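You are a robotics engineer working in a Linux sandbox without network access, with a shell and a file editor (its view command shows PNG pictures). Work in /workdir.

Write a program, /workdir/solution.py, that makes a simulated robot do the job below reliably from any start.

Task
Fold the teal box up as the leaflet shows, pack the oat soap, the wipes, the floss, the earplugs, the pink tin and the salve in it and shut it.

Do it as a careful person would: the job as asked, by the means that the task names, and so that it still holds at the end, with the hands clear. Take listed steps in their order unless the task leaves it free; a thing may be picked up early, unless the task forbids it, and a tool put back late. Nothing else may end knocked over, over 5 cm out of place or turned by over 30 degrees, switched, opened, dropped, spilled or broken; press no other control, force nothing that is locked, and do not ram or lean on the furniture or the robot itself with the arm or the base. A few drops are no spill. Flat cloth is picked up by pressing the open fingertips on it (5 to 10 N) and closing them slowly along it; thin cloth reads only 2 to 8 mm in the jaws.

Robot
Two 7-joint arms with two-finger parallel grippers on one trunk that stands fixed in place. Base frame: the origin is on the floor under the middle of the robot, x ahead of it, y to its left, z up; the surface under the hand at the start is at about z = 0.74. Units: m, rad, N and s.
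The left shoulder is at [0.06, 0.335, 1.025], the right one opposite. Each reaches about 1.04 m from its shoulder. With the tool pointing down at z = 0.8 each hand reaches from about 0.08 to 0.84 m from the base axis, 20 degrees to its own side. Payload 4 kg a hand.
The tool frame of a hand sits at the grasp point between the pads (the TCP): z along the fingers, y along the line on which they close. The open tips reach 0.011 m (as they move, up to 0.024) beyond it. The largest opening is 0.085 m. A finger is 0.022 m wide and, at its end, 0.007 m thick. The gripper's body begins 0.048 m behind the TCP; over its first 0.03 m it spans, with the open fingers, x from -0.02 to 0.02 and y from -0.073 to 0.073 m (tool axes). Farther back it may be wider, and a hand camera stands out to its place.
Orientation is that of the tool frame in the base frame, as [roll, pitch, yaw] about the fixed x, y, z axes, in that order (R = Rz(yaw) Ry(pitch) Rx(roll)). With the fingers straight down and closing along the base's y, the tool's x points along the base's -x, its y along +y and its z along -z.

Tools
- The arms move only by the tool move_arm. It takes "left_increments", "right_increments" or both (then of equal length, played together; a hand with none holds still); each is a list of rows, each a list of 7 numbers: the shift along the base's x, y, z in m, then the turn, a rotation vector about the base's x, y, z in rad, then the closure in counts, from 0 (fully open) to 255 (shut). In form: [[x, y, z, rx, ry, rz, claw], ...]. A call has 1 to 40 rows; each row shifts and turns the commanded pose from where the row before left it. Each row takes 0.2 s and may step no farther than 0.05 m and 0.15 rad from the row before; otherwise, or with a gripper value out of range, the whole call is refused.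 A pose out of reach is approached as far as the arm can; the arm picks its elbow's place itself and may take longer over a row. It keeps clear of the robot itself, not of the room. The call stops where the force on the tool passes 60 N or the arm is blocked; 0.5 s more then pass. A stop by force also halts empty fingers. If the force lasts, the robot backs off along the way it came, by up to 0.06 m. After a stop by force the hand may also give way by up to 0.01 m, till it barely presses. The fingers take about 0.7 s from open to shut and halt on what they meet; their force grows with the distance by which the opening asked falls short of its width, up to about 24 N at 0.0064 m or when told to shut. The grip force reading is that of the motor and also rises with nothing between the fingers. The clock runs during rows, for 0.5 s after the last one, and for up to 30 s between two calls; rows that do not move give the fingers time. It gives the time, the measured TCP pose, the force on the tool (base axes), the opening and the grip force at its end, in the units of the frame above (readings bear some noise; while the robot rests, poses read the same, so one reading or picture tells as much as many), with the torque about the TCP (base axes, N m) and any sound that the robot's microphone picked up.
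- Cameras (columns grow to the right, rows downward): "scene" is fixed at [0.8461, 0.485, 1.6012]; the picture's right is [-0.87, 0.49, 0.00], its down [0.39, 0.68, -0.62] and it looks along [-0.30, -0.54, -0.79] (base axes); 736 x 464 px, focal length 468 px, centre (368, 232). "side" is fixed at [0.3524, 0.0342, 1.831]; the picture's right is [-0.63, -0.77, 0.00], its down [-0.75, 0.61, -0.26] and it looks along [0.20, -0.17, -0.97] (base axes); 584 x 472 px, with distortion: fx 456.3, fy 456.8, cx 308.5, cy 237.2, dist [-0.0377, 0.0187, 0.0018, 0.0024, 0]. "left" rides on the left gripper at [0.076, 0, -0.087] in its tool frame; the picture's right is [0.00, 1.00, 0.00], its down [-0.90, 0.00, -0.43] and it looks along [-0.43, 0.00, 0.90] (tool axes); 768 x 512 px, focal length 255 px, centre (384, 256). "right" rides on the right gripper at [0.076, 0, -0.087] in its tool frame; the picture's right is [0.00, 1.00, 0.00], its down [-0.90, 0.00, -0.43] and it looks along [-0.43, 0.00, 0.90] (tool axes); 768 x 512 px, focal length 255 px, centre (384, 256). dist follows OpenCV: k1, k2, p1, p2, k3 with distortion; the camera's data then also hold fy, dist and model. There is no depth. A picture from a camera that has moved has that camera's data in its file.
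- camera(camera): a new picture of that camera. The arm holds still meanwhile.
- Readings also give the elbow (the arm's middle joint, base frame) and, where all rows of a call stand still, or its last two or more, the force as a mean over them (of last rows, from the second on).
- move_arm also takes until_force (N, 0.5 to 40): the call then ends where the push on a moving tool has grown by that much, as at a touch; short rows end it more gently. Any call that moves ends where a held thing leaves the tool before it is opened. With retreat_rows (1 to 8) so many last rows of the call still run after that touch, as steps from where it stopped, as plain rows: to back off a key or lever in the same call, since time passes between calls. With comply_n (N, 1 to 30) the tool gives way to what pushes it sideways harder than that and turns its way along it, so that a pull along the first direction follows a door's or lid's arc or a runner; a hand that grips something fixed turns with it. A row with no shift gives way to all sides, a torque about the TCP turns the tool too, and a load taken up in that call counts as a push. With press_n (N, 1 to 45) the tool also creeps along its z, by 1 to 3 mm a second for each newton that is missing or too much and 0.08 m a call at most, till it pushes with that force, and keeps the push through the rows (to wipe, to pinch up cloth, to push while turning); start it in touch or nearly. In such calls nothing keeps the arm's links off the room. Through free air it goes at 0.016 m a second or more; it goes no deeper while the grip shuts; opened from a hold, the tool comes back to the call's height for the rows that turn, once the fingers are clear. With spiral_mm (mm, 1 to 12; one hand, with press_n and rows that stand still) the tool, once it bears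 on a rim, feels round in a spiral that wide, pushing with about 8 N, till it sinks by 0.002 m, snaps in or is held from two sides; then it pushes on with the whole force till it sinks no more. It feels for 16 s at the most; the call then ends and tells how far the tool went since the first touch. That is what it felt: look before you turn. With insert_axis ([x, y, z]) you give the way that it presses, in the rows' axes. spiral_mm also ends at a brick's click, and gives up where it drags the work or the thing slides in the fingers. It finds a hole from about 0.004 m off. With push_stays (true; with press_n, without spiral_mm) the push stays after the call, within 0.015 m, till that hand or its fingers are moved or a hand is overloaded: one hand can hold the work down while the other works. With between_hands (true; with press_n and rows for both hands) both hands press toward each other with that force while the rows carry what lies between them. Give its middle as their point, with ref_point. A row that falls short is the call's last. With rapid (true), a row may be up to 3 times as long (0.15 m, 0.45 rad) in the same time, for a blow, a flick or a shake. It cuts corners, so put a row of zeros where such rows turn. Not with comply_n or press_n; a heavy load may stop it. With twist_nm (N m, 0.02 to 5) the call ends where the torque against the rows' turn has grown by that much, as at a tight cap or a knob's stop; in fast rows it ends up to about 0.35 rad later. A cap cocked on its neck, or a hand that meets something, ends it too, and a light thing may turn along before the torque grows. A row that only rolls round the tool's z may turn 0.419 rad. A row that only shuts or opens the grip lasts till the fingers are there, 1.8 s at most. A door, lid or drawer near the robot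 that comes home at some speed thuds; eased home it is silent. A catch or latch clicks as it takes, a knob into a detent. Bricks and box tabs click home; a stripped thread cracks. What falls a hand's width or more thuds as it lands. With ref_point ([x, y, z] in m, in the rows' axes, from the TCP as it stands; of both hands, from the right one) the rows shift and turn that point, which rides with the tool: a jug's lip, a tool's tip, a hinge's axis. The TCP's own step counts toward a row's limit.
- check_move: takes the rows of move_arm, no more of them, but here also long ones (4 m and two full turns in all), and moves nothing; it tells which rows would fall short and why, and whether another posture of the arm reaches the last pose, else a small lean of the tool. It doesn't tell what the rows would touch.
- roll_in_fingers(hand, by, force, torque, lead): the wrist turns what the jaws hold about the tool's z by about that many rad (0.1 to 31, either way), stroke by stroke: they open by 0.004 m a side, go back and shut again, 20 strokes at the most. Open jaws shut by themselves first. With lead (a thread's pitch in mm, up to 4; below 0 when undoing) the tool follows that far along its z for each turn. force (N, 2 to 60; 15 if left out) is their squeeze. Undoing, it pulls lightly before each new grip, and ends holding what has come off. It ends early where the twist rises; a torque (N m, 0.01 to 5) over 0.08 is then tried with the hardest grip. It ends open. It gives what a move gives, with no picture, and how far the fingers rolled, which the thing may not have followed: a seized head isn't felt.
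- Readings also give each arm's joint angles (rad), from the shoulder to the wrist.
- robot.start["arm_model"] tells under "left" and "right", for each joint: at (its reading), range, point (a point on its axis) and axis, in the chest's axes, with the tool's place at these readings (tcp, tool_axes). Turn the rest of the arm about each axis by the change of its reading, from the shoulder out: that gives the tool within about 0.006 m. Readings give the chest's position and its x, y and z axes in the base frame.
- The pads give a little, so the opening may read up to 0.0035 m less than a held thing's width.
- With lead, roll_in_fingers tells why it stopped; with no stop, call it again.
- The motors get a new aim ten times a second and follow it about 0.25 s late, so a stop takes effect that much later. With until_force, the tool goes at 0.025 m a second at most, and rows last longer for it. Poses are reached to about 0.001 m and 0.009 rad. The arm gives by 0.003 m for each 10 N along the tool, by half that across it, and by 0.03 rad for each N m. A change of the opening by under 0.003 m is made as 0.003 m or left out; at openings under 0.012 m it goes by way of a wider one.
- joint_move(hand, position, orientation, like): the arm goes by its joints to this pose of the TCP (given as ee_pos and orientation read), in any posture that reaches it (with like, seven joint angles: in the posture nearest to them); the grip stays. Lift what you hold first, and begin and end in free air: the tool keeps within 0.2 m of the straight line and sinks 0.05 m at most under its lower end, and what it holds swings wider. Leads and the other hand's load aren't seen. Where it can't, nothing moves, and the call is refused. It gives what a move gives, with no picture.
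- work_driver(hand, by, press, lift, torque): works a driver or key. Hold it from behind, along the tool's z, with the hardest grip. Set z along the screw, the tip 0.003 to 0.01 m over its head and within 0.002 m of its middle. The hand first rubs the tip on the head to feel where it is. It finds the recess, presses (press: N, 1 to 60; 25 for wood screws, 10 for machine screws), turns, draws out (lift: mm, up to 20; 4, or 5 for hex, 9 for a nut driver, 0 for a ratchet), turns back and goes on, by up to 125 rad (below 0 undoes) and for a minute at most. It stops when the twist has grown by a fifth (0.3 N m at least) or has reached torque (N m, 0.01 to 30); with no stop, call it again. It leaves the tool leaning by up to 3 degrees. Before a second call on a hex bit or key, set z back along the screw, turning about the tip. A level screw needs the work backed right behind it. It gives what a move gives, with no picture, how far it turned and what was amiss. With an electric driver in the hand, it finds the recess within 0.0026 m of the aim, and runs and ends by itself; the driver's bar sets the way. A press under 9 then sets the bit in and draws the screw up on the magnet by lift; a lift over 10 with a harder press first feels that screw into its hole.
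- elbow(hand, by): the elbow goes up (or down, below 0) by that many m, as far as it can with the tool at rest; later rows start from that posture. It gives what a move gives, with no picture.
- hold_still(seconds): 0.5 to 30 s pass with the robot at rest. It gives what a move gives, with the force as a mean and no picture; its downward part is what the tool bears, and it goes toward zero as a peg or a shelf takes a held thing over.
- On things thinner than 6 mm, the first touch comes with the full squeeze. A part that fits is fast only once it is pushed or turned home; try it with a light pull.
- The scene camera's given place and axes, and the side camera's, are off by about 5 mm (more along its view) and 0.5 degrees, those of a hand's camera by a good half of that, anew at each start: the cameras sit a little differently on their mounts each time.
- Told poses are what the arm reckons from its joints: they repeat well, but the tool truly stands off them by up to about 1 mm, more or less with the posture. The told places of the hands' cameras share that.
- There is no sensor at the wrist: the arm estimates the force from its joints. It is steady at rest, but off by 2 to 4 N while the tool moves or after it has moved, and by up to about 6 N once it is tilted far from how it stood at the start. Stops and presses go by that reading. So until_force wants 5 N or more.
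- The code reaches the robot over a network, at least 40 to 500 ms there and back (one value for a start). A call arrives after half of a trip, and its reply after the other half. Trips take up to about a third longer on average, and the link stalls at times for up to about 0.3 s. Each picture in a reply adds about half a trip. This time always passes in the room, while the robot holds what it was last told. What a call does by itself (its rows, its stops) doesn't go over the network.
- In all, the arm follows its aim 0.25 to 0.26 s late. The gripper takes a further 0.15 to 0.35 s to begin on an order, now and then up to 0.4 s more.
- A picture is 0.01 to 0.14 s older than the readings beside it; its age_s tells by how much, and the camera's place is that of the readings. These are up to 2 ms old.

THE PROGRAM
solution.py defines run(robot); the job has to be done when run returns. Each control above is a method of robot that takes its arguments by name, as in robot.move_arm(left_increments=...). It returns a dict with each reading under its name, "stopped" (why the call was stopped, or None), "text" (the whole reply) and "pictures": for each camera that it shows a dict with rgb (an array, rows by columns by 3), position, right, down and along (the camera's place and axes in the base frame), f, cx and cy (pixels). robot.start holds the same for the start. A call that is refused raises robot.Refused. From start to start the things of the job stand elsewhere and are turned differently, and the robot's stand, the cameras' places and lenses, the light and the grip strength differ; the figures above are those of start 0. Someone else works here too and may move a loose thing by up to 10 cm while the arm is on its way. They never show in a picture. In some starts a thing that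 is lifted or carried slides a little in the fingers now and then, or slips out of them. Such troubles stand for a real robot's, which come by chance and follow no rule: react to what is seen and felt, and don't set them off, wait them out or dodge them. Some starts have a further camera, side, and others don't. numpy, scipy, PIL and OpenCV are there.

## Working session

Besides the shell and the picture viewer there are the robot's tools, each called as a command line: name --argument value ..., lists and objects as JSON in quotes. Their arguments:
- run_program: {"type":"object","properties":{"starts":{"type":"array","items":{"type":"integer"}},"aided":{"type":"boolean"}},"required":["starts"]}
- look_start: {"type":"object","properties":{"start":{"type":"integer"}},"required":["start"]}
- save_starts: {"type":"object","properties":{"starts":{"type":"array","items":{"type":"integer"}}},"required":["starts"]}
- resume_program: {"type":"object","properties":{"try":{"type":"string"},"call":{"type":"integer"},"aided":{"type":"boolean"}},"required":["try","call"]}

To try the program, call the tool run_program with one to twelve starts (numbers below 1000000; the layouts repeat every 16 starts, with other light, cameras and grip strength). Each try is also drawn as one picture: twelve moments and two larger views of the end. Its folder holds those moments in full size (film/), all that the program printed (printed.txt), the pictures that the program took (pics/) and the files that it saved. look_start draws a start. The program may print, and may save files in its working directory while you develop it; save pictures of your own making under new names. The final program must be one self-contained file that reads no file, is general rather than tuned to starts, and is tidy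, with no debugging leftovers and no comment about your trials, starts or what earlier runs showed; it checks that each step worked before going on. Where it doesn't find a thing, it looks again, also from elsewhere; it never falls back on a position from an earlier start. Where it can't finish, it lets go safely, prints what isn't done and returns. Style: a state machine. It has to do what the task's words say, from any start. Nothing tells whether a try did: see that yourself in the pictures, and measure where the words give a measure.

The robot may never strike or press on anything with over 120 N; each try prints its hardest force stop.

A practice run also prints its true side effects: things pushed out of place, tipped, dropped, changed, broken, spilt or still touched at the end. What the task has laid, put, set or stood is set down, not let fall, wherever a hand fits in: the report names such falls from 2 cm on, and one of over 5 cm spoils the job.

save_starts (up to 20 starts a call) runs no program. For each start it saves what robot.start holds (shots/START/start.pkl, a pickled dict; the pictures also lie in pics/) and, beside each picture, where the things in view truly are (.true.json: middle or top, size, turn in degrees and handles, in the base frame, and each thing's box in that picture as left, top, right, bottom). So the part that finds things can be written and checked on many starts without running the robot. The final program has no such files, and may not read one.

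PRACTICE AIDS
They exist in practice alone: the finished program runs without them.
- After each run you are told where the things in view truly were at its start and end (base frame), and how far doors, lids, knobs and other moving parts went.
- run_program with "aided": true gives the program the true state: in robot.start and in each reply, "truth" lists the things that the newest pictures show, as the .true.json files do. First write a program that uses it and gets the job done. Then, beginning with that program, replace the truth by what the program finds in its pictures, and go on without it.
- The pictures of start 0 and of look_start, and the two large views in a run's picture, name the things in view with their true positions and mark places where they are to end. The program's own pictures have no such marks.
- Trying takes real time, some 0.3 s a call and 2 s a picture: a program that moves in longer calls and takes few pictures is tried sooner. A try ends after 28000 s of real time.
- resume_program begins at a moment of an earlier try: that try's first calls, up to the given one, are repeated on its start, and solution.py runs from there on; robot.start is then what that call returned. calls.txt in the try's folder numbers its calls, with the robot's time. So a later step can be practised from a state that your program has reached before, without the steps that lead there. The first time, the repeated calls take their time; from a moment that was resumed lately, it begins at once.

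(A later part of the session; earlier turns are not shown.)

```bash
        rising = ((45, 3, 42, 0, 25), (60, 6, 50, 0, 15), (75, 9, 60, 0, 5), (85, 12, 68, 0.02, 0), (88, 15, 80, 0.04, 0))
        rolling = ((88, 20, 92, 0.045, 0), (88, 30, 100, 0.042, 0), (90, 30, 115, 0.036, 0))
        outside = carrying(*rising[0]).moved(y=-0.025)
        self.go(self.front, outside, outside)
        self.go(self.front, *[carrying(*stage) for stage in rising], step=0.01)
        self.go(self.front, *[carrying(*stage) for stage in rolling], step=0.005)
        self.go(self.front, Grip(-0.025, -0.066, 0.016, lean_x=-8, gap=0.028), step=0.005)

    def lock_inner_wall(self):
        """Pinches the doubled wall and draws it down while the other hand presses its rim, till the tabs click."""
        front, back = self.front, self.back
        pinch = Grip(-0.025, -0.0715, 0.013, lean_x=-8)
        drawn = pinch.but(y=RIM_Y, z=0.011)
        rim = Grip(0.06, RIM_Y, RIM_Z, 270, lean_x=15)
        clicks = self.arms.clicks
        self.go(front, pinch, pinch, pinch, step=0.005)
        self.go(front, drawn.pushing(z=-18), drawn.pushing(z=-18), step=0.002)
        self.go(back, *self.over(back, rim.but(y=0.0), 0.085), rim.but(z=0.085), rim.but(z=0.068))
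        self.go(back, rim.but(z=0.058, push_z=-8), step=0.003)
        for _ in range(3):
            self.go(back, rim.pushing(z=-25), rim.pushing(z=-45), step=0.003)
            self.go(front, drawn.pushing(z=-35), step=0.002)
            self.go(front, drawn)
            self.go(front, drawn.but(gap=0.03), drawn.but(gap=0.03))
            if self.arms.clicks > clicks:
                break
            self.go(back, rim.pushing(z=-30), step=0.003)
            self.go(front, pinch.but(gap=0.03), pinch, pinch, pinch)
        self.go(front, drawn.but(gap=0.03))
        self.go(back, rim.moved(z=0.004), rim.but(z=0.10))
        self.go(front, drawn.but(gap=0.03, z=0.10))

    def fold_front_wall(self):
        view = self.held_view(self.front, 0.02, LID_PARTS)
        if self.covered(view, 0, -0.183):
            self.raise_front_wall()
        self.stand_sides_upright()
        self.roll_inner_wall()
        self.lock_inner_wall()
        if self.covered(self.locate(LID_PARTS)[self.front], 0, -0.09):
            raise Trouble("the front wall's tabs do not hold")

    def fold_lid_flaps(self):
        try:
            view = self.held_view(self.back, 0.18, LID_PARTS)
        except Lost:
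            self.locate_walls(self.front)
            self.hold(self.front, 0.18)
            view = self.arms.view(self.back)
        self.fold_pair(self.back, view, 0.124, 0.215, self.fold_wing)
        if not self.raise_flap(self.back, Crease(0, FLAP_Y, 0, 1, FLAP_LENGTH), 100):
            raise Trouble("the lid's flap slips off the fingers")

    def raise_back_wall(self):
        """Sets the back wall's crease by pushing on the lid's flap. The lid then leans back, off the table."""
        def pushing(wall):
            return corner_at(*on_flap(wall, min(wall / 2, 11), 56, 0.018), np.interp(wall, (20, 70), (30, 15)))

        self.stand_by(self.back)
        self.locate_walls(self.front)
        self.hold(self.front, 0.01, spin=270, lean=20)
        outside = pushing(0).moved(y=0.03)
        self.go(self.back, *self.over(self.back, outside, LOOKING_HEIGHT), outside.moved(z=0.03), outside)
        self.go(self.back, *[pushing(wall) for wall in (0, 3, 6, 10, 15, 20, 26, 33, 40, 48, 56, 64, 72, 80, 86)])
        self.go(self.back, *[pushing(wall) for wall in (75, 60, 45, 35)], pushing(35).moved(y=0.04))
        self.stand_by(*HANDS)
        self.standing = True
        if self.covered(self.arms.view(self.back), 0, 0.26):
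            raise Trouble("the back wall does not stay up")

    def lower_lid(self):
        """Pushes the back wall up and the lid nearly down, while the front hand holds the box by its rim."""
        def pushing(wall, lid):
            along = np.interp(wall + lid, (45, 105, 140, 155), (0.072, 0.080, 0.081, 0.078))
            return corner_at(*on_lid(wall, lid, along), np.interp(wall + lid, (45, 105), (58, 38)))

        rim = corner_at(RIM_Y - 0.005 + 0.006 * cos(40), RIM_Z + 0.006 * sin(40), -40)
        self.go(self.front, *self.over(self.front, rim.moved(y=-0.005)), rim.moved(y=-0.005, z=0.006))
        self.go(self.front, rim, rim.pushing(0, 7, -24), step=0.004)
        outside = pushing(38, 5).moved(y=0.02, z=-0.01)
        self.go(self.back, *self.over(self.back, outside.moved(y=0.11), LOOKING_HEIGHT),
                outside.moved(y=0.11, z=0.05), outside.moved(y=0.08), outside)
        self.go(self.back, *[pushing(*a) for a in ((38, 5), (48, 8), (58, 11), (68, 13), (78, 15), (88, 17))])
        self.go(self.back, *[pushing(90, lid) for lid in (24, 31, 38, 45, 52, 59, 65)])
        self.go(self.front, rim, rim.moved(y=-0.004), rim.moved(y=-0.01), step=0.002)

    def tuck_flap(self):
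        """Bends the lid's flap between the open jaws, tucks it in behind the front wall and presses the lid home."""
        front, back = self.front, self.back

        def astride(lid, flap):
            on_top, outside = on_lid(90, lid, FLAP_Y - LID_Y - 0.024), on_flap(90, lid, flap, 0.024)
            lean = np.degrees(np.arctan2(*(on_top - outside)[::-1]))
            return outer_finger_at(*on_top, lean, np.linalg.norm(on_top - outside))

        def on_top(lid, lean):
            return outer_finger_at(*on_lid(90, lid, FLAP_Y - LID_Y - 0.024), lean, 0.03)

        first = astride(65, 51)
        self.go(front, self.grip(front).moved(y=-0.04, z=0.02), Grip(0, -0.14, 0.13, lean_y=-15, gap=first.gap),
                first.moved(z=0.025), first)
        self.go(front, astride(67, 53), step=0.01)
        stop, pushing = corner_at(BACK_Y + CARD / 2, 0.046, 15), self.grip(back)
        self.go(back, pushing.moved(y=0.01, z=0.015), pushing.but(y=0.11, z=0.09), stop.moved(y=0.025, z=0.02),
                stop.moved(y=0.02), stop)
        bending = ((66, 64), (65, 75), (64, 86), (64, 96), (64, 105), (65, 112))
        self.move({front: [astride(*a) for a in bending], back: [stop.pushing(y=-n) for n in (1, 2, 3, 4)]}, step=0.01)
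        self.go(front, astride(69, 112), astride(74, 110), astride(79, 102), step=0.005)
        self.move({front: [on_top(79, 20), on_top(80, 8), on_top(82, -3)], back: [stop]}, step=0.005)
        shut = on_top(90, -3)
        self.go(front, shut, shut.pushing(z=-8), step=0.004)
        self.move({front: [shut, shut.but(z=0.12)], back: [stop.moved(y=0.02), stop.moved(y=0.03, z=0.1)]})

    def shut(self):
        self.stand_by(self.back)
        self.locate_walls(self.front)
        self.lower_lid()
        self.tuck_flap()
        self.stand_by(*HANDS)
E
cat > src/g_pack.py <<'E'

# ---------------------------------------------------------------- moving the things

CARRYING_HEIGHT = 0.028
TIP_OVERLAP = 0.012
CORRIDOR_X, BEHIND_LID_Y = -0.162, 0.31


def hand_hull(gap):
    """Points on the outside of a hand and its camera, in tool axes."""
    ends = [((0.011, gap / 2 + 0.007, tip_reach(gap)), (0.02, gap / 2 + 0.033, -0.03)),
            ((-0.011, gap / 2 + 0.007, tip_reach(gap)), (-0.02, gap / 2 + 0.033, -0.03)),
            ((0.02, 0.073, -0.05), (-0.02, 0.073, -0.05)), ((0.088, 0.022, -0.08), (0.097, 0.022, -0.11)),
            ((-0.058, 0.015, -0.08), (-0.058, 0.015, -0.13)), ((0.07, 0.045, -0.14), (-0.04, 0.04, -0.16))]
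    half = np.vstack([np.linspace(first, last, 4) for first, last in ends])
    return np.vstack([half, half * (1, -1, 1)])


@dataclass(frozen=True)
class Grasp:
    """A way to take a thing. fit_to_pack: the hand is upright and closes across the thing's width."""
    hand: str
    grip: Grip
    width: float
    fit_to_pack: bool


class Packer:
    """Finds the things, moves them out of the way and packs them."""

    def __init__(self, box, table, sightings):
        self.box, self.arms, self.table, self.sightings = box, box.arms, table, sightings
        self.packed = set()

    def hand_for(self, thing):
        return "left" if self.sightings[thing].place[1] > 0 else "right"

    def local(self, place):
        return self.box.frame.from_base(place)

    def travel(self, hand, grip):
        """Goes there empty-handed, high over the box."""
        self.box.go(hand, *self.box.over(hand, grip, LOOKING_HEIGHT if self.box.standing else 0.10), grip)

    def obstacle_heights(self, points, but):
        """How high the leaflet, the box and the other things stand under these points."""
        heights = np.clip(2 * (points[:, 0] - self.table.depth_at(points[:, 1])), 0, None)
        for thing, sighting in self.sightings.items():
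            if thing is not but:
                within = np.abs(turned(points - sighting.place, -sighting.yaw)) < np.divide(sighting.size[:2], 2) + 0.004
                heights = np.maximum(heights, within.all(axis=1) * (sighting.size[2] + 0.004))
        if self.box.standing:
            x, y, _ = self.local(points).T
            heights = np.maximum(heights, (np.abs(x) < 0.096) * (y > -0.082) * (y < 0.235) * np.where(y < 0.075, 0.06, 0.185))
        return heights

    def plan_grasp(self, thing, hand):
        """The plainest grasp that the arm reaches and that keeps the hand clear of everything else."""
        sighting, frame = self.sightings[thing], self.box.frame
        x, y, _ = self.local(sighting.place)
        disc = thing.round and sighting.size == thing.size
        options = []
        for turn in range(0, 360, 15 if disc else 90):
            heading = (frame.yaw if disc else sighting.yaw) + turn
            spin = (side_of_robot(hand) * (heading - frame.yaw)) % 360
            along = np.array([cos(heading), sin(heading), 0]) @ frame.axes
            crosswise = not disc and turn % 180 != 0
            width = sighting.size[0 if crosswise else 1]
            for lean, shift in product((0, -10, 10, -20, 20, -30, 30), (0, -0.008, 0.008)):
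                grip = Grip(x + shift * along[0], y + shift * along[1], max(sighting.size[2] - TIP_OVERLAP, 0.005), spin,
                            lean * along[0], lean * along[1], min(width + 0.024, MAX_GAP))
                if 70 <= spin <= 290 and all(within_reach(hand, frame, grip.moved(z=up)) for up in (0, 0.05)):
                    place, axes = tool_pose(hand, frame, grip)
                    hull = place + hand_hull(grip.gap) @ axes.T
                    clashes = np.sum(hull[:, 2] - TABLE_Z < self.obstacle_heights(hull, thing))
                    cost = 100 * clashes + abs(lean) + 25 * crosswise + 2000 * abs(shift) + abs(spin - 180) / 50
                    options.append((cost, Grasp(hand, grip, width, not (lean or crosswise or shift))))
        if not options:
            raise Trouble(f"the {thing.name} is out of reach")
        return min(options, key=lambda option: option[0])[1]

    def look_for(self, thing, hand):
        """Looks where the thing was last seen: from straight above, then from higher up and from aside."""
        x, y, _ = self.local(self.sightings[thing].place)
        sizes = sorted({(*sorted(np.delete(thing.size, up))[::-1], thing.size[up]) for up in range(3)})
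        for height, aside, span in ((0.13, 0.0, 0.12), (0.24, 0.06, 0.2), (0.26, -0.06, 0.3)):
            if self.box.standing and abs(x) < 0.25 and -0.05 < y < BEHIND_LID_Y + 0.05:
                height = max(height, LOOKING_HEIGHT)
            options = [Grip(x + 0.06 + height * sin(lean), y + aside, height, lean_x=lean, gap=MAX_GAP) for lean in (0, 15, 30)]
            self.travel(hand, next((g for g in options if within_reach(hand, self.box.frame, g)), options[-1]))
            sighting = sight_thing(self.arms.view(hand), thing, self.sightings[thing].place, span,
                                   allowed=self.table.holds, sizes=sizes)
            if sighting:
                self.sightings[thing] = sighting
                return
        raise Missing(f"the {thing.name} is not to be seen")

    def pick(self, thing):
        """Takes the thing, after a last look from right above it. Gives the grasp."""
        for _ in range(3):
            hand = self.hand_for(thing)
            self.box.stand_by(self.box.other(hand))
            self.look_for(thing, hand)
            seen, grasp = self.sightings[thing], self.plan_grasp(thing, hand)
            hover = grasp.grip.but(z=seen.size[2] + 0.035, gap=MAX_GAP)
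            self.box.go(hand, *self.box.over(hand, hover, 0.06), hover)
            again = sight_thing(self.arms.view(hand), thing, seen.place, 0.01, sizes=[seen.size])
            if again and np.linalg.norm(again.place - seen.place) < 0.007:
                break
        else:
            raise Trouble(f"the {thing.name} does not lie still")
        self.box.go(hand, grasp.grip.but(z=seen.size[2] + 0.008))
        self.box.go(hand, grasp.grip, until_force=12)
        self.box.go(hand, grasp.grip.but(gap=0))
        if abs(self.arms.opening(hand) - grasp.width) > 0.007:
            raise Trouble(f"the {thing.name} is not in the jaws")
        return grasp

    def carry(self, thing, grasp, path):
        """Carries the held thing. Wherever that ends, it is to be looked for under the hand."""
        try:
            self.box.go(grasp.hand, *[grip.but(gap=0) for grip in path], step=0.03)
        finally:
            place = self.arms.pose(grasp.hand)[0]
            self.sightings[thing] = replace(self.sightings[thing], place=np.array([*place[:2], self.sightings[thing].place[2]]))
        if self.arms.opening(grasp.hand) < grasp.width - 0.01:
            raise Trouble(f"the {thing.name} slipped out of the jaws")

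    def set_down(self, grasp, grip):
        hand = grasp.hand
        self.box.go(hand, grip.but(gap=0), until_force=12)
        opened = grip.but(gap=self.arms.opening(hand) + 0.008)
        self.box.go(hand, opened)
        self.box.go(hand, opened.but(z=0.075))

    def way_to(self, start, goal):
        """The path for a held thing, low over the table and round the standing lid's far side."""
        low = start.z + CARRYING_HEIGHT
        corners = []
        if self.box.standing and start.y > 0.07 and goal.y < 0.07:
            corners = [(start.x, max(start.y, BEHIND_LID_Y)), (CORRIDOR_X, BEHIND_LID_Y)] if start.x > -0.15 else []
            corners += [(CORRIDOR_X, min(start.y, BEHIND_LID_Y)), (CORRIDOR_X, 0.03)]
        line = np.array([(start.x, start.y), *corners, (goal.x, goal.y)])
        along = np.concatenate([[0], np.cumsum(np.linalg.norm(np.diff(line, axis=0), axis=1))])
        path = [start.but(z=low)]
        for distance in np.linspace(0, along[-1], int(along[-1] / 0.02) + 2):
            x, y = (np.interp(distance, along, part) for part in line.T)
            apart = max(abs(x) - 0.093, -0.078 - y, y - 0.075) if self.box.standing else 1
            spin = np.interp(distance, (0, min(along[-1], 0.15) + 1e-6), (start.spin, goal.spin))
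            path.append(start.but(x=x, y=y, spin=spin, z=np.interp(apart, (0.045, 0.065), (start.z + RIM_Z + 0.012, low))))
        path[0] = path[0].but(z=path[1].z)
        return path

    def park(self, thing, grasp, is_free):
        """Sets the held thing down at the nearest roomy place for which is_free holds."""
        here = self.sightings[thing].place
        places = self.table.roomy_places()
        fine = is_free(places) & (places[:, 0] < 0.70) & (places[:, 1] * side_of_robot(grasp.hand) > 0.12)
        fine &= self.table.depth_at(places[:, 1]) - places[:, 0] > 0.10
        for other, sighting in self.sightings.items():
            fine &= (np.linalg.norm(places - sighting.place, axis=1) > 0.095) | (other is thing)
        if not fine.any():
            self.set_down(grasp, grasp.grip)
            raise Trouble(f"there is no room for the {thing.name}")
        x, y, _ = self.local(places[fine][np.argmin(np.linalg.norm(places[fine] - here, axis=1))])
        goal = grasp.grip.but(x=x, y=y)
        self.carry(thing, grasp, self.way_to(grasp.grip, goal))
        self.set_down(grasp, goal)

    def away_from_box(self, places):
        x, y, _ = self.local(places).T
        return (np.abs(x) > 0.2) | (y < -0.2) | (y > BEHIND_LID_Y + 0.03)

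    def pack(self, thing):
        """Puts the thing in its place in the box, or first where it can be taken as that needs."""
        grasp = self.pick(thing)
        if not grasp.fit_to_pack:
            self.park(thing, grasp, self.away_from_box)
            return
        x, y = thing.slot
        slot = Grip(x, y, grasp.grip.z + CARD, lean_y=-5 * np.sign(y))
        self.carry(thing, grasp, [*self.way_to(grasp.grip, slot), slot.but(z=grasp.grip.z + RIM_Z + 0.012)])
        self.set_down(grasp, slot)
        view = self.box.locate_walls(grasp.hand)
        self.packed = {thing for thing in THINGS if self.shows_in_box(view, thing)}

    def shows_in_box(self, view, thing):
        sighting = sight_thing(view, thing, self.box.frame.to_base([*thing.slot, 0]), 0.08, floor=TABLE_Z + CARD)
        if sighting and (np.abs(self.local(sighting.place)[:2]) < (0.08, 0.06)).all():
            self.sightings[thing] = sighting
            return True
        return False
E
cat > src/h_job.py <<'E'

# ---------------------------------------------------------------- the job

class Job:
    """The state machine. Each state does one step, checks it, and gives the state that comes next."""
    TRIES = 4

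    def __init__(self, robot):
        self.robot, self.arms = robot, Arms(robot)
        self.box = self.table = self.packer = None

    def overview(self, stations):
        """Views of the whole table from both hands, at stations given as (x, y, height, lean)."""
        views = []
        for x, y, height, lean in stations:
            self.arms.go(ROOM, {hand: [Grip(-x, -y * side_of_robot(hand), height, lean_x=lean, gap=MAX_GAP)]
                                for hand in HANDS})
            views += [self.arms.view(hand) for hand in HANDS]
        return views

    def find_things(self, views, table, things):
        found = {}
        for stations in ((), ((0.5, 0.38, 0.3, 8),), ((0.48, 0.16, 0.3, 8), (0.62, 0.36, 0.26, 20))):
            views = self.overview(stations) or views
            for thing in set(things) - set(found):
                seen = [sight_thing(view, thing, (0.6, 0.0), (0.35, 0.7), allowed=table.holds) for view in views]
                if any(seen):
                    found[thing] = max(filter(None, seen), key=lambda sighting: sighting.score)
            if len(found) == len(things):
                return found
        raise Trouble("not found: " + ", ".join(thing.name for thing in things if thing not in found))

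    def get_ready(self):
        """turn the hands into their working posture"""
        for hand in HANDS:
            self.arms.unwind(hand, ROOM, Grip(-0.42, -0.24 * side_of_robot(hand), 0.36))
        return self.survey

    def survey(self):
        """find the blank, the table's edges and the things"""
        views = self.overview(((0.42, 0.24, 0.36, 0), (0.6, 0.24, 0.36, 15)))
        outline = flat_edges(OUTLINE)
        pose, share = outline.fit(views, outline.search(views, (0.57, 0.0), (0.25, 0.4), range(0, 360, 3)))
        if share < 0.5:
            views += self.overview(((0.5, 0.15, 0.3, 8),))
            pose, share = outline.fit(views, outline.search(views, (0.57, 0.0), (0.25, 0.4), range(0, 360, 3)))
        if share < 0.5:
            raise Trouble("the blank is not to be seen")
        self.box, self.table = Folder(self.arms, pose), Table(views, pose)
        self.packer = Packer(self.box, self.table, self.find_things(views, self.table, THINGS))
        self.table.take_off(self.packer.sightings.values())
        return self.make_room

    def working_pose(self):
        """Where the blank is best folded: across the table, between its near edge and the leaflet."""
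        mirror = self.box.frame.mirror
        y = 0.08 * mirror
        depth = self.table.depth_at(y - mirror * np.linspace(-0.16, 0.32, 25)).min()
        x = max(min(max(0.52, self.table.near + 0.14), depth - 0.21), self.table.near + 0.11)
        yaw = self.box.pose[2]
        return np.array([x, y, 180 * np.round(yaw / 180)])

    def out_of_the_way(self, places, margin=0.045):
        """Whether things at these places are clear of the blank on its way to be folded, and of the hands there."""
        goal, outline = self.working_pose(), flat_edges(OUTLINE).points[::3]
        swept = np.vstack([pose[:2] + turned(outline, pose[2]) for pose in np.linspace(self.box.pose, goal, 12)])
        x, y, _ = frame_of(goal).from_base(places).T
        apart = np.minimum(np.maximum.reduce([np.abs(x) - 0.18, -0.135 - y, y - 0.26]),
                           np.maximum.reduce([np.abs(x) - 0.03, -0.265 - y, y - 0.385]))
        return np.minimum(cKDTree(swept).query(places[:, :2])[0], apart) > margin

    def make_room(self):
        """move the things that are in the way"""
        for thing in THINGS:
            if not self.out_of_the_way(self.packer.sightings[thing].place[None])[0]:
                self.packer.park(thing, self.packer.pick(thing), lambda places: self.out_of_the_way(places, 0.06))
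                return self.make_room
        return self.place_blank

    def place_blank(self):
        """slide the blank to where it is folded"""
        box, hand = self.box, self.box.front
        box.locate(OUTLINE)
        goal = self.working_pose()
        if (np.abs(goal - box.pose) < (0.008, 0.02, 2.5)).all():
            return self.calibrate
        if not self.out_of_the_way(np.array([seen.place for seen in self.packer.sightings.values()]), 0.035).all():
            return self.make_room
        on_floor = Grip(0, 0.02, CARD, gap=0.075)
        box.go(hand, *box.over(hand, on_floor), on_floor.moved(z=0.004))
        box.look_again(box.back, OUTLINE)
        box.go(hand, on_floor.pushing(z=-14))
        box.pose = goal
        box.go(hand, on_floor.pushing(z=-14), step=0.012)
        box.go(hand, on_floor.moved(z=0.01))
        return self.place_blank

    def calibrate(self):
        """work out from several views of the blank how the hands' cameras sit"""
        box, views = self.box, []
        for x, y, height, spin, lean in ((0.12, 0.2, 0.3, 180, 0), (-0.06, 0.2, 0.3, 180, 12), (0, 0.2, 0.24, 90, 0),
                                         (0, 0.13, 0.22, 270, 0)):
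            box.move({hand: [Grip(x, 0.06 + box.side_of(hand) * y, height, spin, lean, gap=MAX_GAP)] for hand in HANDS})
            views += [self.arms.view(hand) for hand in HANDS]
        box.pose, share = flat_edges(OUTLINE).fit(views, box.pose, list(self.arms.mounts.values()))
        if share < 0.8:
            raise Trouble("the views of the blank do not agree")
        return self.sides

    def sides(self):
        """fold the sides up"""
        self.box.fold_sides()
        return self.ears

    def ears(self):
        """turn the four ears in"""
        self.box.fold_ears()
        return self.front_wall

    def front_wall(self):
        """raise the front wall, roll it over the ears and lock its tabs"""
        self.box.fold_front_wall()
        return self.lid_flaps

    def lid_flaps(self):
        """fold the lid's wings and flap up"""
        self.box.fold_lid_flaps()
        return self.back_wall

    def back_wall(self):
        """raise the back wall"""
        self.box.raise_back_wall()
        self.box.locate_walls(self.box.front)
        return self.pack

    def pack(self):
        """pack the things"""
        for thing in THINGS:
            if thing not in self.packer.packed:
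                self.packer.pack(thing)
                return self.pack
        return self.shut

    def shut(self):
        """shut the lid"""
        self.box.shut()
        return None

    def let_go(self):
        """Takes the push off both hands, opens what is held and lifts them clear."""
        frame = self.box.frame if self.box else ROOM
        for hand in HANDS:
            self.arms.resume(hand)
            here = self.arms.grip(hand, frame)
            loose = here.but(gap=min(self.arms.opening(hand) + 0.01, MAX_GAP)) if here.gap < self.arms.opening(hand) - 0.004 else here
            self.arms.move(frame, {hand: [loose]})
            self.arms.move(frame, {hand: [loose.but(z=max(loose.z, LOOKING_HEIGHT))]})

    def run(self, state=None):
        state, failures, visits = state or self.get_ready, Counter(), Counter()
        while state:
            visits[state] += 1
            try:
                state = self.step(state)
            except (Trouble, self.robot.Refused) as trouble:
                print(f"While about to {state.__doc__}: {trouble}")
                self.let_go()
                failures[state] += 1
            if state and (failures[state] >= self.TRIES or visits[state] >= 24):
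                print(f"Not done: {state.__doc__}, and what comes after that.")
                return
        print("The box is folded, packed and shut.")

    def step(self, state):
        return state()


def run(robot):
    Job(robot).run()
E
python3 - <<'E'
s=open('/workdir/src/a_head.py').read()
s=s.replace("from dataclasses import dataclass, replace\n","from collections import Counter\nfrom dataclasses import dataclass, replace\nfrom itertools import product\n").replace("from scipy.spatial.transform","from scipy.spatial import cKDTree\nfrom scipy.spatial.transform")
s=s.replace('''def cos(''','''class Missing(Trouble):
    """A thing was not found where it was looked for."""


def cos(''')
open('/workdir/src/a_head.py','w').write(s)
E
mkdir -p old && mv e[0-9]*.py old/ && cp src/y_dev.py old/y_dev_old.py
cat > src/y_dev.py <<'E'

import pickle,glob,os,sys,io,traceback,warnings
np.set_printoptions(precision=4,suppress=True,linewidth=200)
_log=open('log.txt','w')
def print(*a,**k): _log.write(' '.join(map(str,a))+'\n'); _log.flush()
DEV=dict(stop=None,scene=(),hook=None)
class Spy:
    def __init__(s,robot):
        s.robot=robot; s.start=robot.start; s.Refused=robot.Refused; s.last=robot.start; s.n=0; s.T={}; s.note()
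    def note(s):
        s.now={t['name'].replace('teal box ',''):t for t in s.last.get('truth',[])}; s.T.update(s.now)
    def __getattr__(s,k):
        f=getattr(s.robot,k)
        def g(**kw):
            r=f(**kw); s.n+=1
            if k!='check_move': s.last=r; s.note()
            for l in r['text'].split('\n'):
                if l and not l.startswith(('left_','right_','chest','clock','left joints','right joints','taken')): print('  >>',s.n,k,l[:160])
            return r
        return g
    def ang(s):
        b=s.now.get('teal box',{})
        return f"{b.get('centre','')} {b.get('yaw','')} t{b.get('tilt','')} "+' '.join(f"{''.join(w[0] for w in n.split())}={v['now']:.0f}" for n,v in sorted(s.now.items()) if 'now' in v and abs(v['now'])>1)
class Pk(pickle.Pickler):
    def persistent_id(s,o):
        if isinstance(o,Spy): return 'robot'
        if isinstance(o,type) and globals().get(o.__name__) is o and o.__module__==Job.__module__: return 'class:'+o.__name__
        if isinstance(o,Thing): return 'thing:'+o.name
def unpk(data,robot):
    class U(pickle.Unpickler):
        def persistent_load(s,p):
            if p=='robot': return robot
            if p.startswith('class:'): return globals()[p[6:]]
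            return next(t for t in THINGS if t.name==p[6:])
    return U(io.BytesIO(data)).load()
def key(r): return (r['clock'],*r['left_ee_pos'],*r['right_ee_pos'])
_st=open('states.pkl','wb')
class Stop(BaseException): pass
def step(self,state):
    R=self.robot; print('==',state.__name__,'call',R.n,'t',round(R.last['clock']),R.ang())
    if state.__name__==DEV['stop']: raise Stop
    b=io.BytesIO(); keep=self.arms.reading; self.arms.reading={k:v for k,v in keep.items() if k!='pictures'}; Pk(b).dump(self); self.arms.reading=keep
    pickle.dump((key(R.last),R.n,state.__name__,b.getvalue()),_st); _st.flush()
    return state()
Job.step=step
_go=Arms.go
def go(self,frame,paths,**o):
    f=sys._getframe(1)
    while f.f_code.co_name in('go','move'): f=f.f_back
    try: _go(self,frame,paths,**o)
    finally:
        nm=f.f_code.co_name
        if nm in DEV['scene']: self.robot.camera(camera='scene')
        if nm not in('stand_by','overview','calibrate','travel'):
            print(' ',self.robot.n,f'{nm}:{f.f_lineno-f.f_code.co_firstlineno}',*[f"{h[0]} e{(self.lag(h)@frame.axes*1000).round().astype(int)} F{(self.force(h)@frame.axes).round().astype(int)} g{self.opening(h)*1000:.0f}" for h in paths],self.robot.ang())
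Arms.go=go
_fit=Edges.fit
def fit(self,views,pose,mounts=()):
    p,q=_fit(self,views,pose,mounts); b=SPY.now.get('teal box'); e=''
    if b: e=f"err {(turned(p[:2]-b['centre'][:2],-p[2])*1000).round(1)} {(p[2]-b['yaw']+180)%360-180:.1f}"
    print('  # fit',len(views),'z' if self.height>.76 else '',p,round(q,2),e,*[(m*1000).round(1) for m in mounts]); return p,q
Edges.fit=fit
_sight=sight_thing
def sight_thing(view,thing,near,span,**k):
    r=_sight(view,thing,near,span,**k); t=SPY.T.get(thing.name)
    if np.max(span)<.33 and (r or 'floor' not in k): print('  # see',thing.name,r and f'{r.place} {r.yaw} {r.size[2]} sc {r.score:.2f}',t and r and f"err {((r.place-t['centre'])*1000).round()} tilt {t['tilt']}")
    return r
def run(robot):
    global SPY
    SPY=R=Spy(robot); job=None; state=None
    if R.start['clock']>0:
        best=9e9
        for f in sorted(glob.glob('/workdir/runs/*/states.pkl'),key=os.path.getmtime)[-60:]:
            with open(f,'rb') as h:
                try:
                    while True:
                        rec=pickle.load(h)
                        if len(rec)!=4: break
                        d=np.abs(np.subtract(rec[0],key(R.start)))@[.01,1,1,1,1,1,1]
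                        if d<=best+1e-6: best=d; got=rec; src=f
                except (EOFError,pickle.UnpicklingError): pass
        job=unpk(got[3],R); R.n=got[1]; state=getattr(job,got[2]); job.arms.reading=R.start; print('resumed',src,got[1],got[2],best)
    job=job or Job(R)
    try:
        if DEV['hook']: state=DEV['hook'](job,state)
        job.run(state)
    except Stop: pass
    except Exception: print(traceback.format_exc())
    R.camera(camera='scene'); print('END',R.n,round(R.last['clock']),R.ang())
    b=R.now.get('teal box')
    if b:
        for t in THINGS:
            if t.name in R.T: print('  ',t.name,(turned(np.subtract(R.T[t.name]['centre'],b['centre']),-b['yaw'])*1000).round(),R.T[t.name]['centre'][2],R.T[t.name]['tilt'],end=';') 
E
cat > mk.sh <<'E'
#!/bin/bash
# dev build: ./mk.sh ["python line", ...]   final build: ./mk.sh final
cd /workdir
if [ "$1" == final ]; then cat src/[a-x]_*.py > solution.py; else cat src/[a-y]_*.py > solution.py; for l in "$@"; do echo "$l" >> solution.py; done; fi
python3 -c "import ast;ast.parse(open('solution.py').read())"; python3 -m pyflakes solution.py 2>/dev/null | head
E
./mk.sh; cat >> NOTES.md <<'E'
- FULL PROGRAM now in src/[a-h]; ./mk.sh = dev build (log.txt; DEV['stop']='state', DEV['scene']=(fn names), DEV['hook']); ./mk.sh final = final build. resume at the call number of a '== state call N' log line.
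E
```

```text
(no output)
```

run_program --starts '[13]' --aided true

```text
start 13: the program crashed; ended at 31 s after 9 calls; force stops 0; side effects: none; picture: runs/040_start13/film.png
truly, at the start (base frame, m): teal box middle [0.581, 0.1, 0.741], turned -177.0 degrees; oat soap middle [0.484, 0.487, 0.75], turned 178.0 degrees; teal box inside top [0.581, 0.098, 0.743], turned -177.0 degrees; wipes middle [0.79, 0.367, 0.749], turned -132.0 degrees; floss middle [0.663, 0.41, 0.748], turned 49.0 degrees; earplugs middle [0.589, -0.312, 0.75], turned 154.0 degrees; pink tin middle [0.458, -0.235, 0.749], turned -106.0 degrees; salve middle [0.703, -0.246, 0.749], turned -96.0 degrees; teal box right lid wing middle [0.486, -0.111, 0.741], turned to 0.0 degrees (shut 90.0, open 0.0); teal box lid middle [0.593, -0.101, 0.741], turned to 0.0 degrees (shut 90.0, open 0.0); teal box lid flap middle [0.599, -0.195, 0.741], turned to 0.0 degrees (shut 90.0, open 0.0); teal box right back ear middle [0.469, -0.01, 0.741], turned to 0.0 degrees (shut 90.0, open 0.0); teal box back wall middle [0.587, -0.003, 0.741], turned to -0.0 degrees (shut 90.0, open 0.0); teal box left lid wing middle [0.7, -0.098, 0.741], turned to 0.0 degrees (shut 90.0, open 0.0); teal box inner wall middle [0.571, 0.262, 0.741], turned to -0.0 degrees (shut 90.0, open 0.0); teal box wall top middle [0.573, 0.233, 0.741], turned to -0.0 degrees (shut 90.0, open 0.0)
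truly, at the end (base frame, m): teal box middle [0.581, 0.1, 0.741], turned -177.0 degrees; oat soap middle [0.484, 0.487, 0.75], turned 178.0 degrees; teal box inside top [0.581, 0.098, 0.743], turned -177.0 degrees; wipes middle [0.79, 0.367, 0.749], turned -132.0 degrees; floss middle [0.663, 0.41, 0.748], turned 49.0 degrees; earplugs middle [0.589, -0.312, 0.75], turned 154.0 degrees; pink tin middle [0.458, -0.235, 0.749], turned -106.0 degrees; salve middle [0.703, -0.246, 0.749], turned -96.0 degrees; teal box wall top middle [0.573, 0.233, 0.741], turned to -0.0 degrees (shut 90.0, open 0.0); teal box inner wall middle [0.571, 0.262, 0.741], turned to -0.0 degrees (shut 90.0, open 0.0); teal box front wall middle [0.575, 0.203, 0.741], turned to -0.0 degrees (shut 90.0, open 0.0); teal box lid flap middle [0.599, -0.195, 0.741], turned to 0.0 degrees (shut 90.0, open 0.0); teal box left front ear middle [0.693, 0.209, 0.741], turned to -0.0 degrees (shut 90.0, open 0.0); teal box lid middle [0.593, -0.101, 0.741], turned to 0.0 degrees (shut 90.0, open 0.0); teal box right front ear middle [0.457, 0.195, 0.741], turned to -0.0 degrees (shut 90.0, open 0.0); teal box left side middle [0.699, 0.107, 0.741], turned to 0.0 degrees (shut 90.0, open 0.0)
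truly, parts that move: teal box right lid wing turns from 90 (shut) to 0 (open) degrees: 0 at the start, 0 to 0 on the way, 0 at the end; teal box lid turns from 90 (shut) to 0 (open) degrees: 0 at the start, 0 to 0 on the way, 0 at the end; teal box lid flap turns from 90 (shut) to 0 (open) degrees: 0 at the start, 0 to 0 on the way, 0 at the end; teal box right back ear turns from 90 (shut) to 0 (open) degrees: 0 at the start, 0 to 0 on the way, 0 at the end; teal box back wall turns from 90 (shut) to 0 (open) degrees: -0 at the start, -0 to -0 on the way, -0 at the end; teal box left lid wing turns from 90 (shut) to 0 (open) degrees: 0 at the start, 0 to 0 on the way, 0 at the end; teal box inner wall turns from 90 (shut) to 0 (open) degrees: -0 at the start, -0 to -0 on the way, -0 at the end; teal box wall top turns from 90 (shut) to 0 (open) degrees: -0 at the start, -0 to -0 on the way, -0 at the end
Traceback (most recent call last):
  File "solution.py", line 1446, in run
    R.camera(camera='scene'); print('END',R.n,round(R.last['clock']),R.ang())
                                                    ~~~~~~^^^^^^^^^
KeyError: 'clock'
```

```bash
cd /workdir && ./ll 040 | head -50 && cat mk.sh && wc -l src/* && cat src/y_dev.py
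```

```text
== runs/040_start13
== get_ready call 0 t 0 [0.581, 0.1, 0.741] -177.0 t0 
== survey call 2 t 18 [0.581, 0.1, 0.741] -177.0 t0 
 # fit 4 [0.5796 0.0998 183.2101] 1.0 err [1.4 0.1] 0.2
Traceback (most recent call last):
 File "solution.py", line 1443, in run
 job.run(state)
 ~~~~~~~^^^^^^^
 File "solution.py", line 1342, in run
 state = self.step(state)
 File "solution.py", line 1397, in step
 R=self.robot; print('==',state.__name__,'call',R.n,'t',round(R.last['clock']),R.ang())
 ~~~~~~^^^^^^^^^
KeyError: 'clock'

#!/bin/bash
# dev build: ./mk.sh ["python line", ...]   final build: ./mk.sh final
cd /workdir
if [ "$1" == final ]; then cat src/[a-x]_*.py > solution.py; else cat src/[a-y]_*.py > solution.py; for l in "$@"; do echo "$l" >> solution.py; done; fi
python3 -c "import ast;ast.parse(open('solution.py').read())"; python3 -m pyflakes solution.py 2>/dev/null | head
   39 src/a_head.py
  199 src/b_motion.py
   54 src/c_blank.py
  235 src/d_vision.py
  139 src/e_world.py
  320 src/f_fold.py
  192 src/g_pack.py
  179 src/h_job.py
   93 src/y_dev.py
 1450 total

import pickle,glob,os,sys,io,traceback,warnings
np.set_printoptions(precision=4,suppress=True,linewidth=200)
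_log=open('log.txt','w')
def print(*a,**k): _log.write(' '.join(map(str,a))+'\n'); _log.flush()
DEV=dict(stop=None,scene=(),hook=None)
class Spy:
    def __init__(s,robot):
        s.robot=robot; s.start=robot.start; s.Refused=robot.Refused; s.last=robot.start; s.n=0; s.T={}; s.note()
    def note(s):
        s.now={t['name'].replace('teal box ',''):t for t in s.last.get('truth',[])}; s.T.update(s.now)
    def __getattr__(s,k):
        f=getattr(s.robot,k)
        def g(**kw):
            r=f(**kw); s.n+=1
            if k!='check_move': s.last=r; s.note()
            for l in r['text'].split('\n'):
                if l and not l.startswith(('left_','right_','chest','clock','left joints','right joints','taken')): print('  >>',s.n,k,l[:160])
            return r
        return g
    def ang(s):
        b=s.now.get('teal box',{})
        return f"{b.get('centre','')} {b.get('yaw','')} t{b.get('tilt','')} "+' '.join(f"{''.join(w[0] for w in n.split())}={v['now']:.0f}" for n,v in sorted(s.now.items()) if 'now' in v and abs(v['now'])>1)
class Pk(pickle.Pickler):
    def persistent_id(s,o):
        if isinstance(o,Spy): return 'robot'
        if isinstance(o,type) and globals().get(o.__name__) is o and o.__module__==Job.__module__: return 'class:'+o.__name__
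        if isinstance(o,Thing): return 'thing:'+o.name
def unpk(data,robot):
    class U(pickle.Unpickler):
        def persistent_load(s,p):
            if p=='robot': return robot
            if p.startswith('class:'): return globals()[p[6:]]
            return next(t for t in THINGS if t.name==p[6:])
    return U(io.BytesIO(data)).load()
def key(r): return (r['clock'],*r['left_ee_pos'],*r['right_ee_pos'])
_st=open('states.pkl','wb')
class Stop(BaseException): pass
def step(self,state):
    R=self.robot; print('==',state.__name__,'call',R.n,'t',round(R.last['clock']),R.ang())
    if state.__name__==DEV['stop']: raise Stop
    b=io.BytesIO(); keep=self.arms.reading; self.arms.reading={k:v for k,v in keep.items() if k!='pictures'}; Pk(b).dump(self); self.arms.reading=keep
    pickle.dump((key(R.last),R.n,state.__name__,b.getvalue()),_st); _st.flush()
    return state()
Job.step=step
_go=Arms.go
def go(self,frame,paths,**o):
    f=sys._getframe(1)
    while f.f_code.co_name in('go','move'): f=f.f_back
    try: _go(self,frame,paths,**o)
    finally:
        nm=f.f_code.co_name
        if nm in DEV['scene']: self.robot.camera(camera='scene')
        if nm not in('stand_by','overview','calibrate','travel'):
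            print(' ',self.robot.n,f'{nm}:{f.f_lineno-f.f_code.co_firstlineno}',*[f"{h[0]} e{(self.lag(h)@frame.axes*1000).round().astype(int)} F{(self.force(h)@frame.axes).round().astype(int)} g{self.opening(h)*1000:.0f}" for h in paths],self.robot.ang())
Arms.go=go
_fit=Edges.fit
def fit(self,views,pose,mounts=()):
    p,q=_fit(self,views,pose,mounts); b=SPY.now.get('teal box'); e=''
    if b: e=f"err {(turned(p[:2]-b['centre'][:2],-p[2])*1000).round(1)} {(p[2]-b['yaw']+180)%360-180:.1f}"
    print('  # fit',len(views),'z' if self.height>.76 else '',p,round(q,2),e,*[(m*1000).round(1) for m in mounts]); return p,q
Edges.fit=fit
_sight=sight_thing
def sight_thing(view,thing,near,span,**k):
    r=_sight(view,thing,near,span,**k); t=SPY.T.get(thing.name)
    if np.max(span)<.33 and (r or 'floor' not in k): print('  # see',thing.name,r and f'{r.place} {r.yaw} {r.size[2]} sc {r.score:.2f}',t and r and f"err {((r.place-t['centre'])*1000).round()} tilt {t['tilt']}")
    return r
def run(robot):
    global SPY
    SPY=R=Spy(robot); job=None; state=None
    if R.start['clock']>0:
        best=9e9
        for f in sorted(glob.glob('/workdir/runs/*/states.pkl'),key=os.path.getmtime)[-60:]:
            with open(f,'rb') as h:
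                try:
                    while True:
                        rec=pickle.load(h)
                        if len(rec)!=4: break
                        d=np.abs(np.subtract(rec[0],key(R.start)))@[.01,1,1,1,1,1,1]
                        if d<=best+1e-6: best=d; got=rec; src=f
                except (EOFError,pickle.UnpicklingError): pass
        job=unpk(got[3],R); R.n=got[1]; state=getattr(job,got[2]); job.arms.reading=R.start; print('resumed',src,got[1],got[2],best)
    job=job or Job(R)
    try:
        if DEV['hook']: state=DEV['hook'](job,state)
        job.run(state)
    except Stop: pass
    except Exception: print(traceback.format_exc())
    R.camera(camera='scene'); print('END',R.n,round(R.last['clock']),R.ang())
    b=R.now.get('teal box')
    if b:
        for t in THINGS:
            if t.name in R.T: print('  ',t.name,(turned(np.subtract(R.T[t.name]['centre'],b['centre']),-b['yaw'])*1000).round(),R.T[t.name]['centre'][2],R.T[t.name]['tilt'],end=';') 
```

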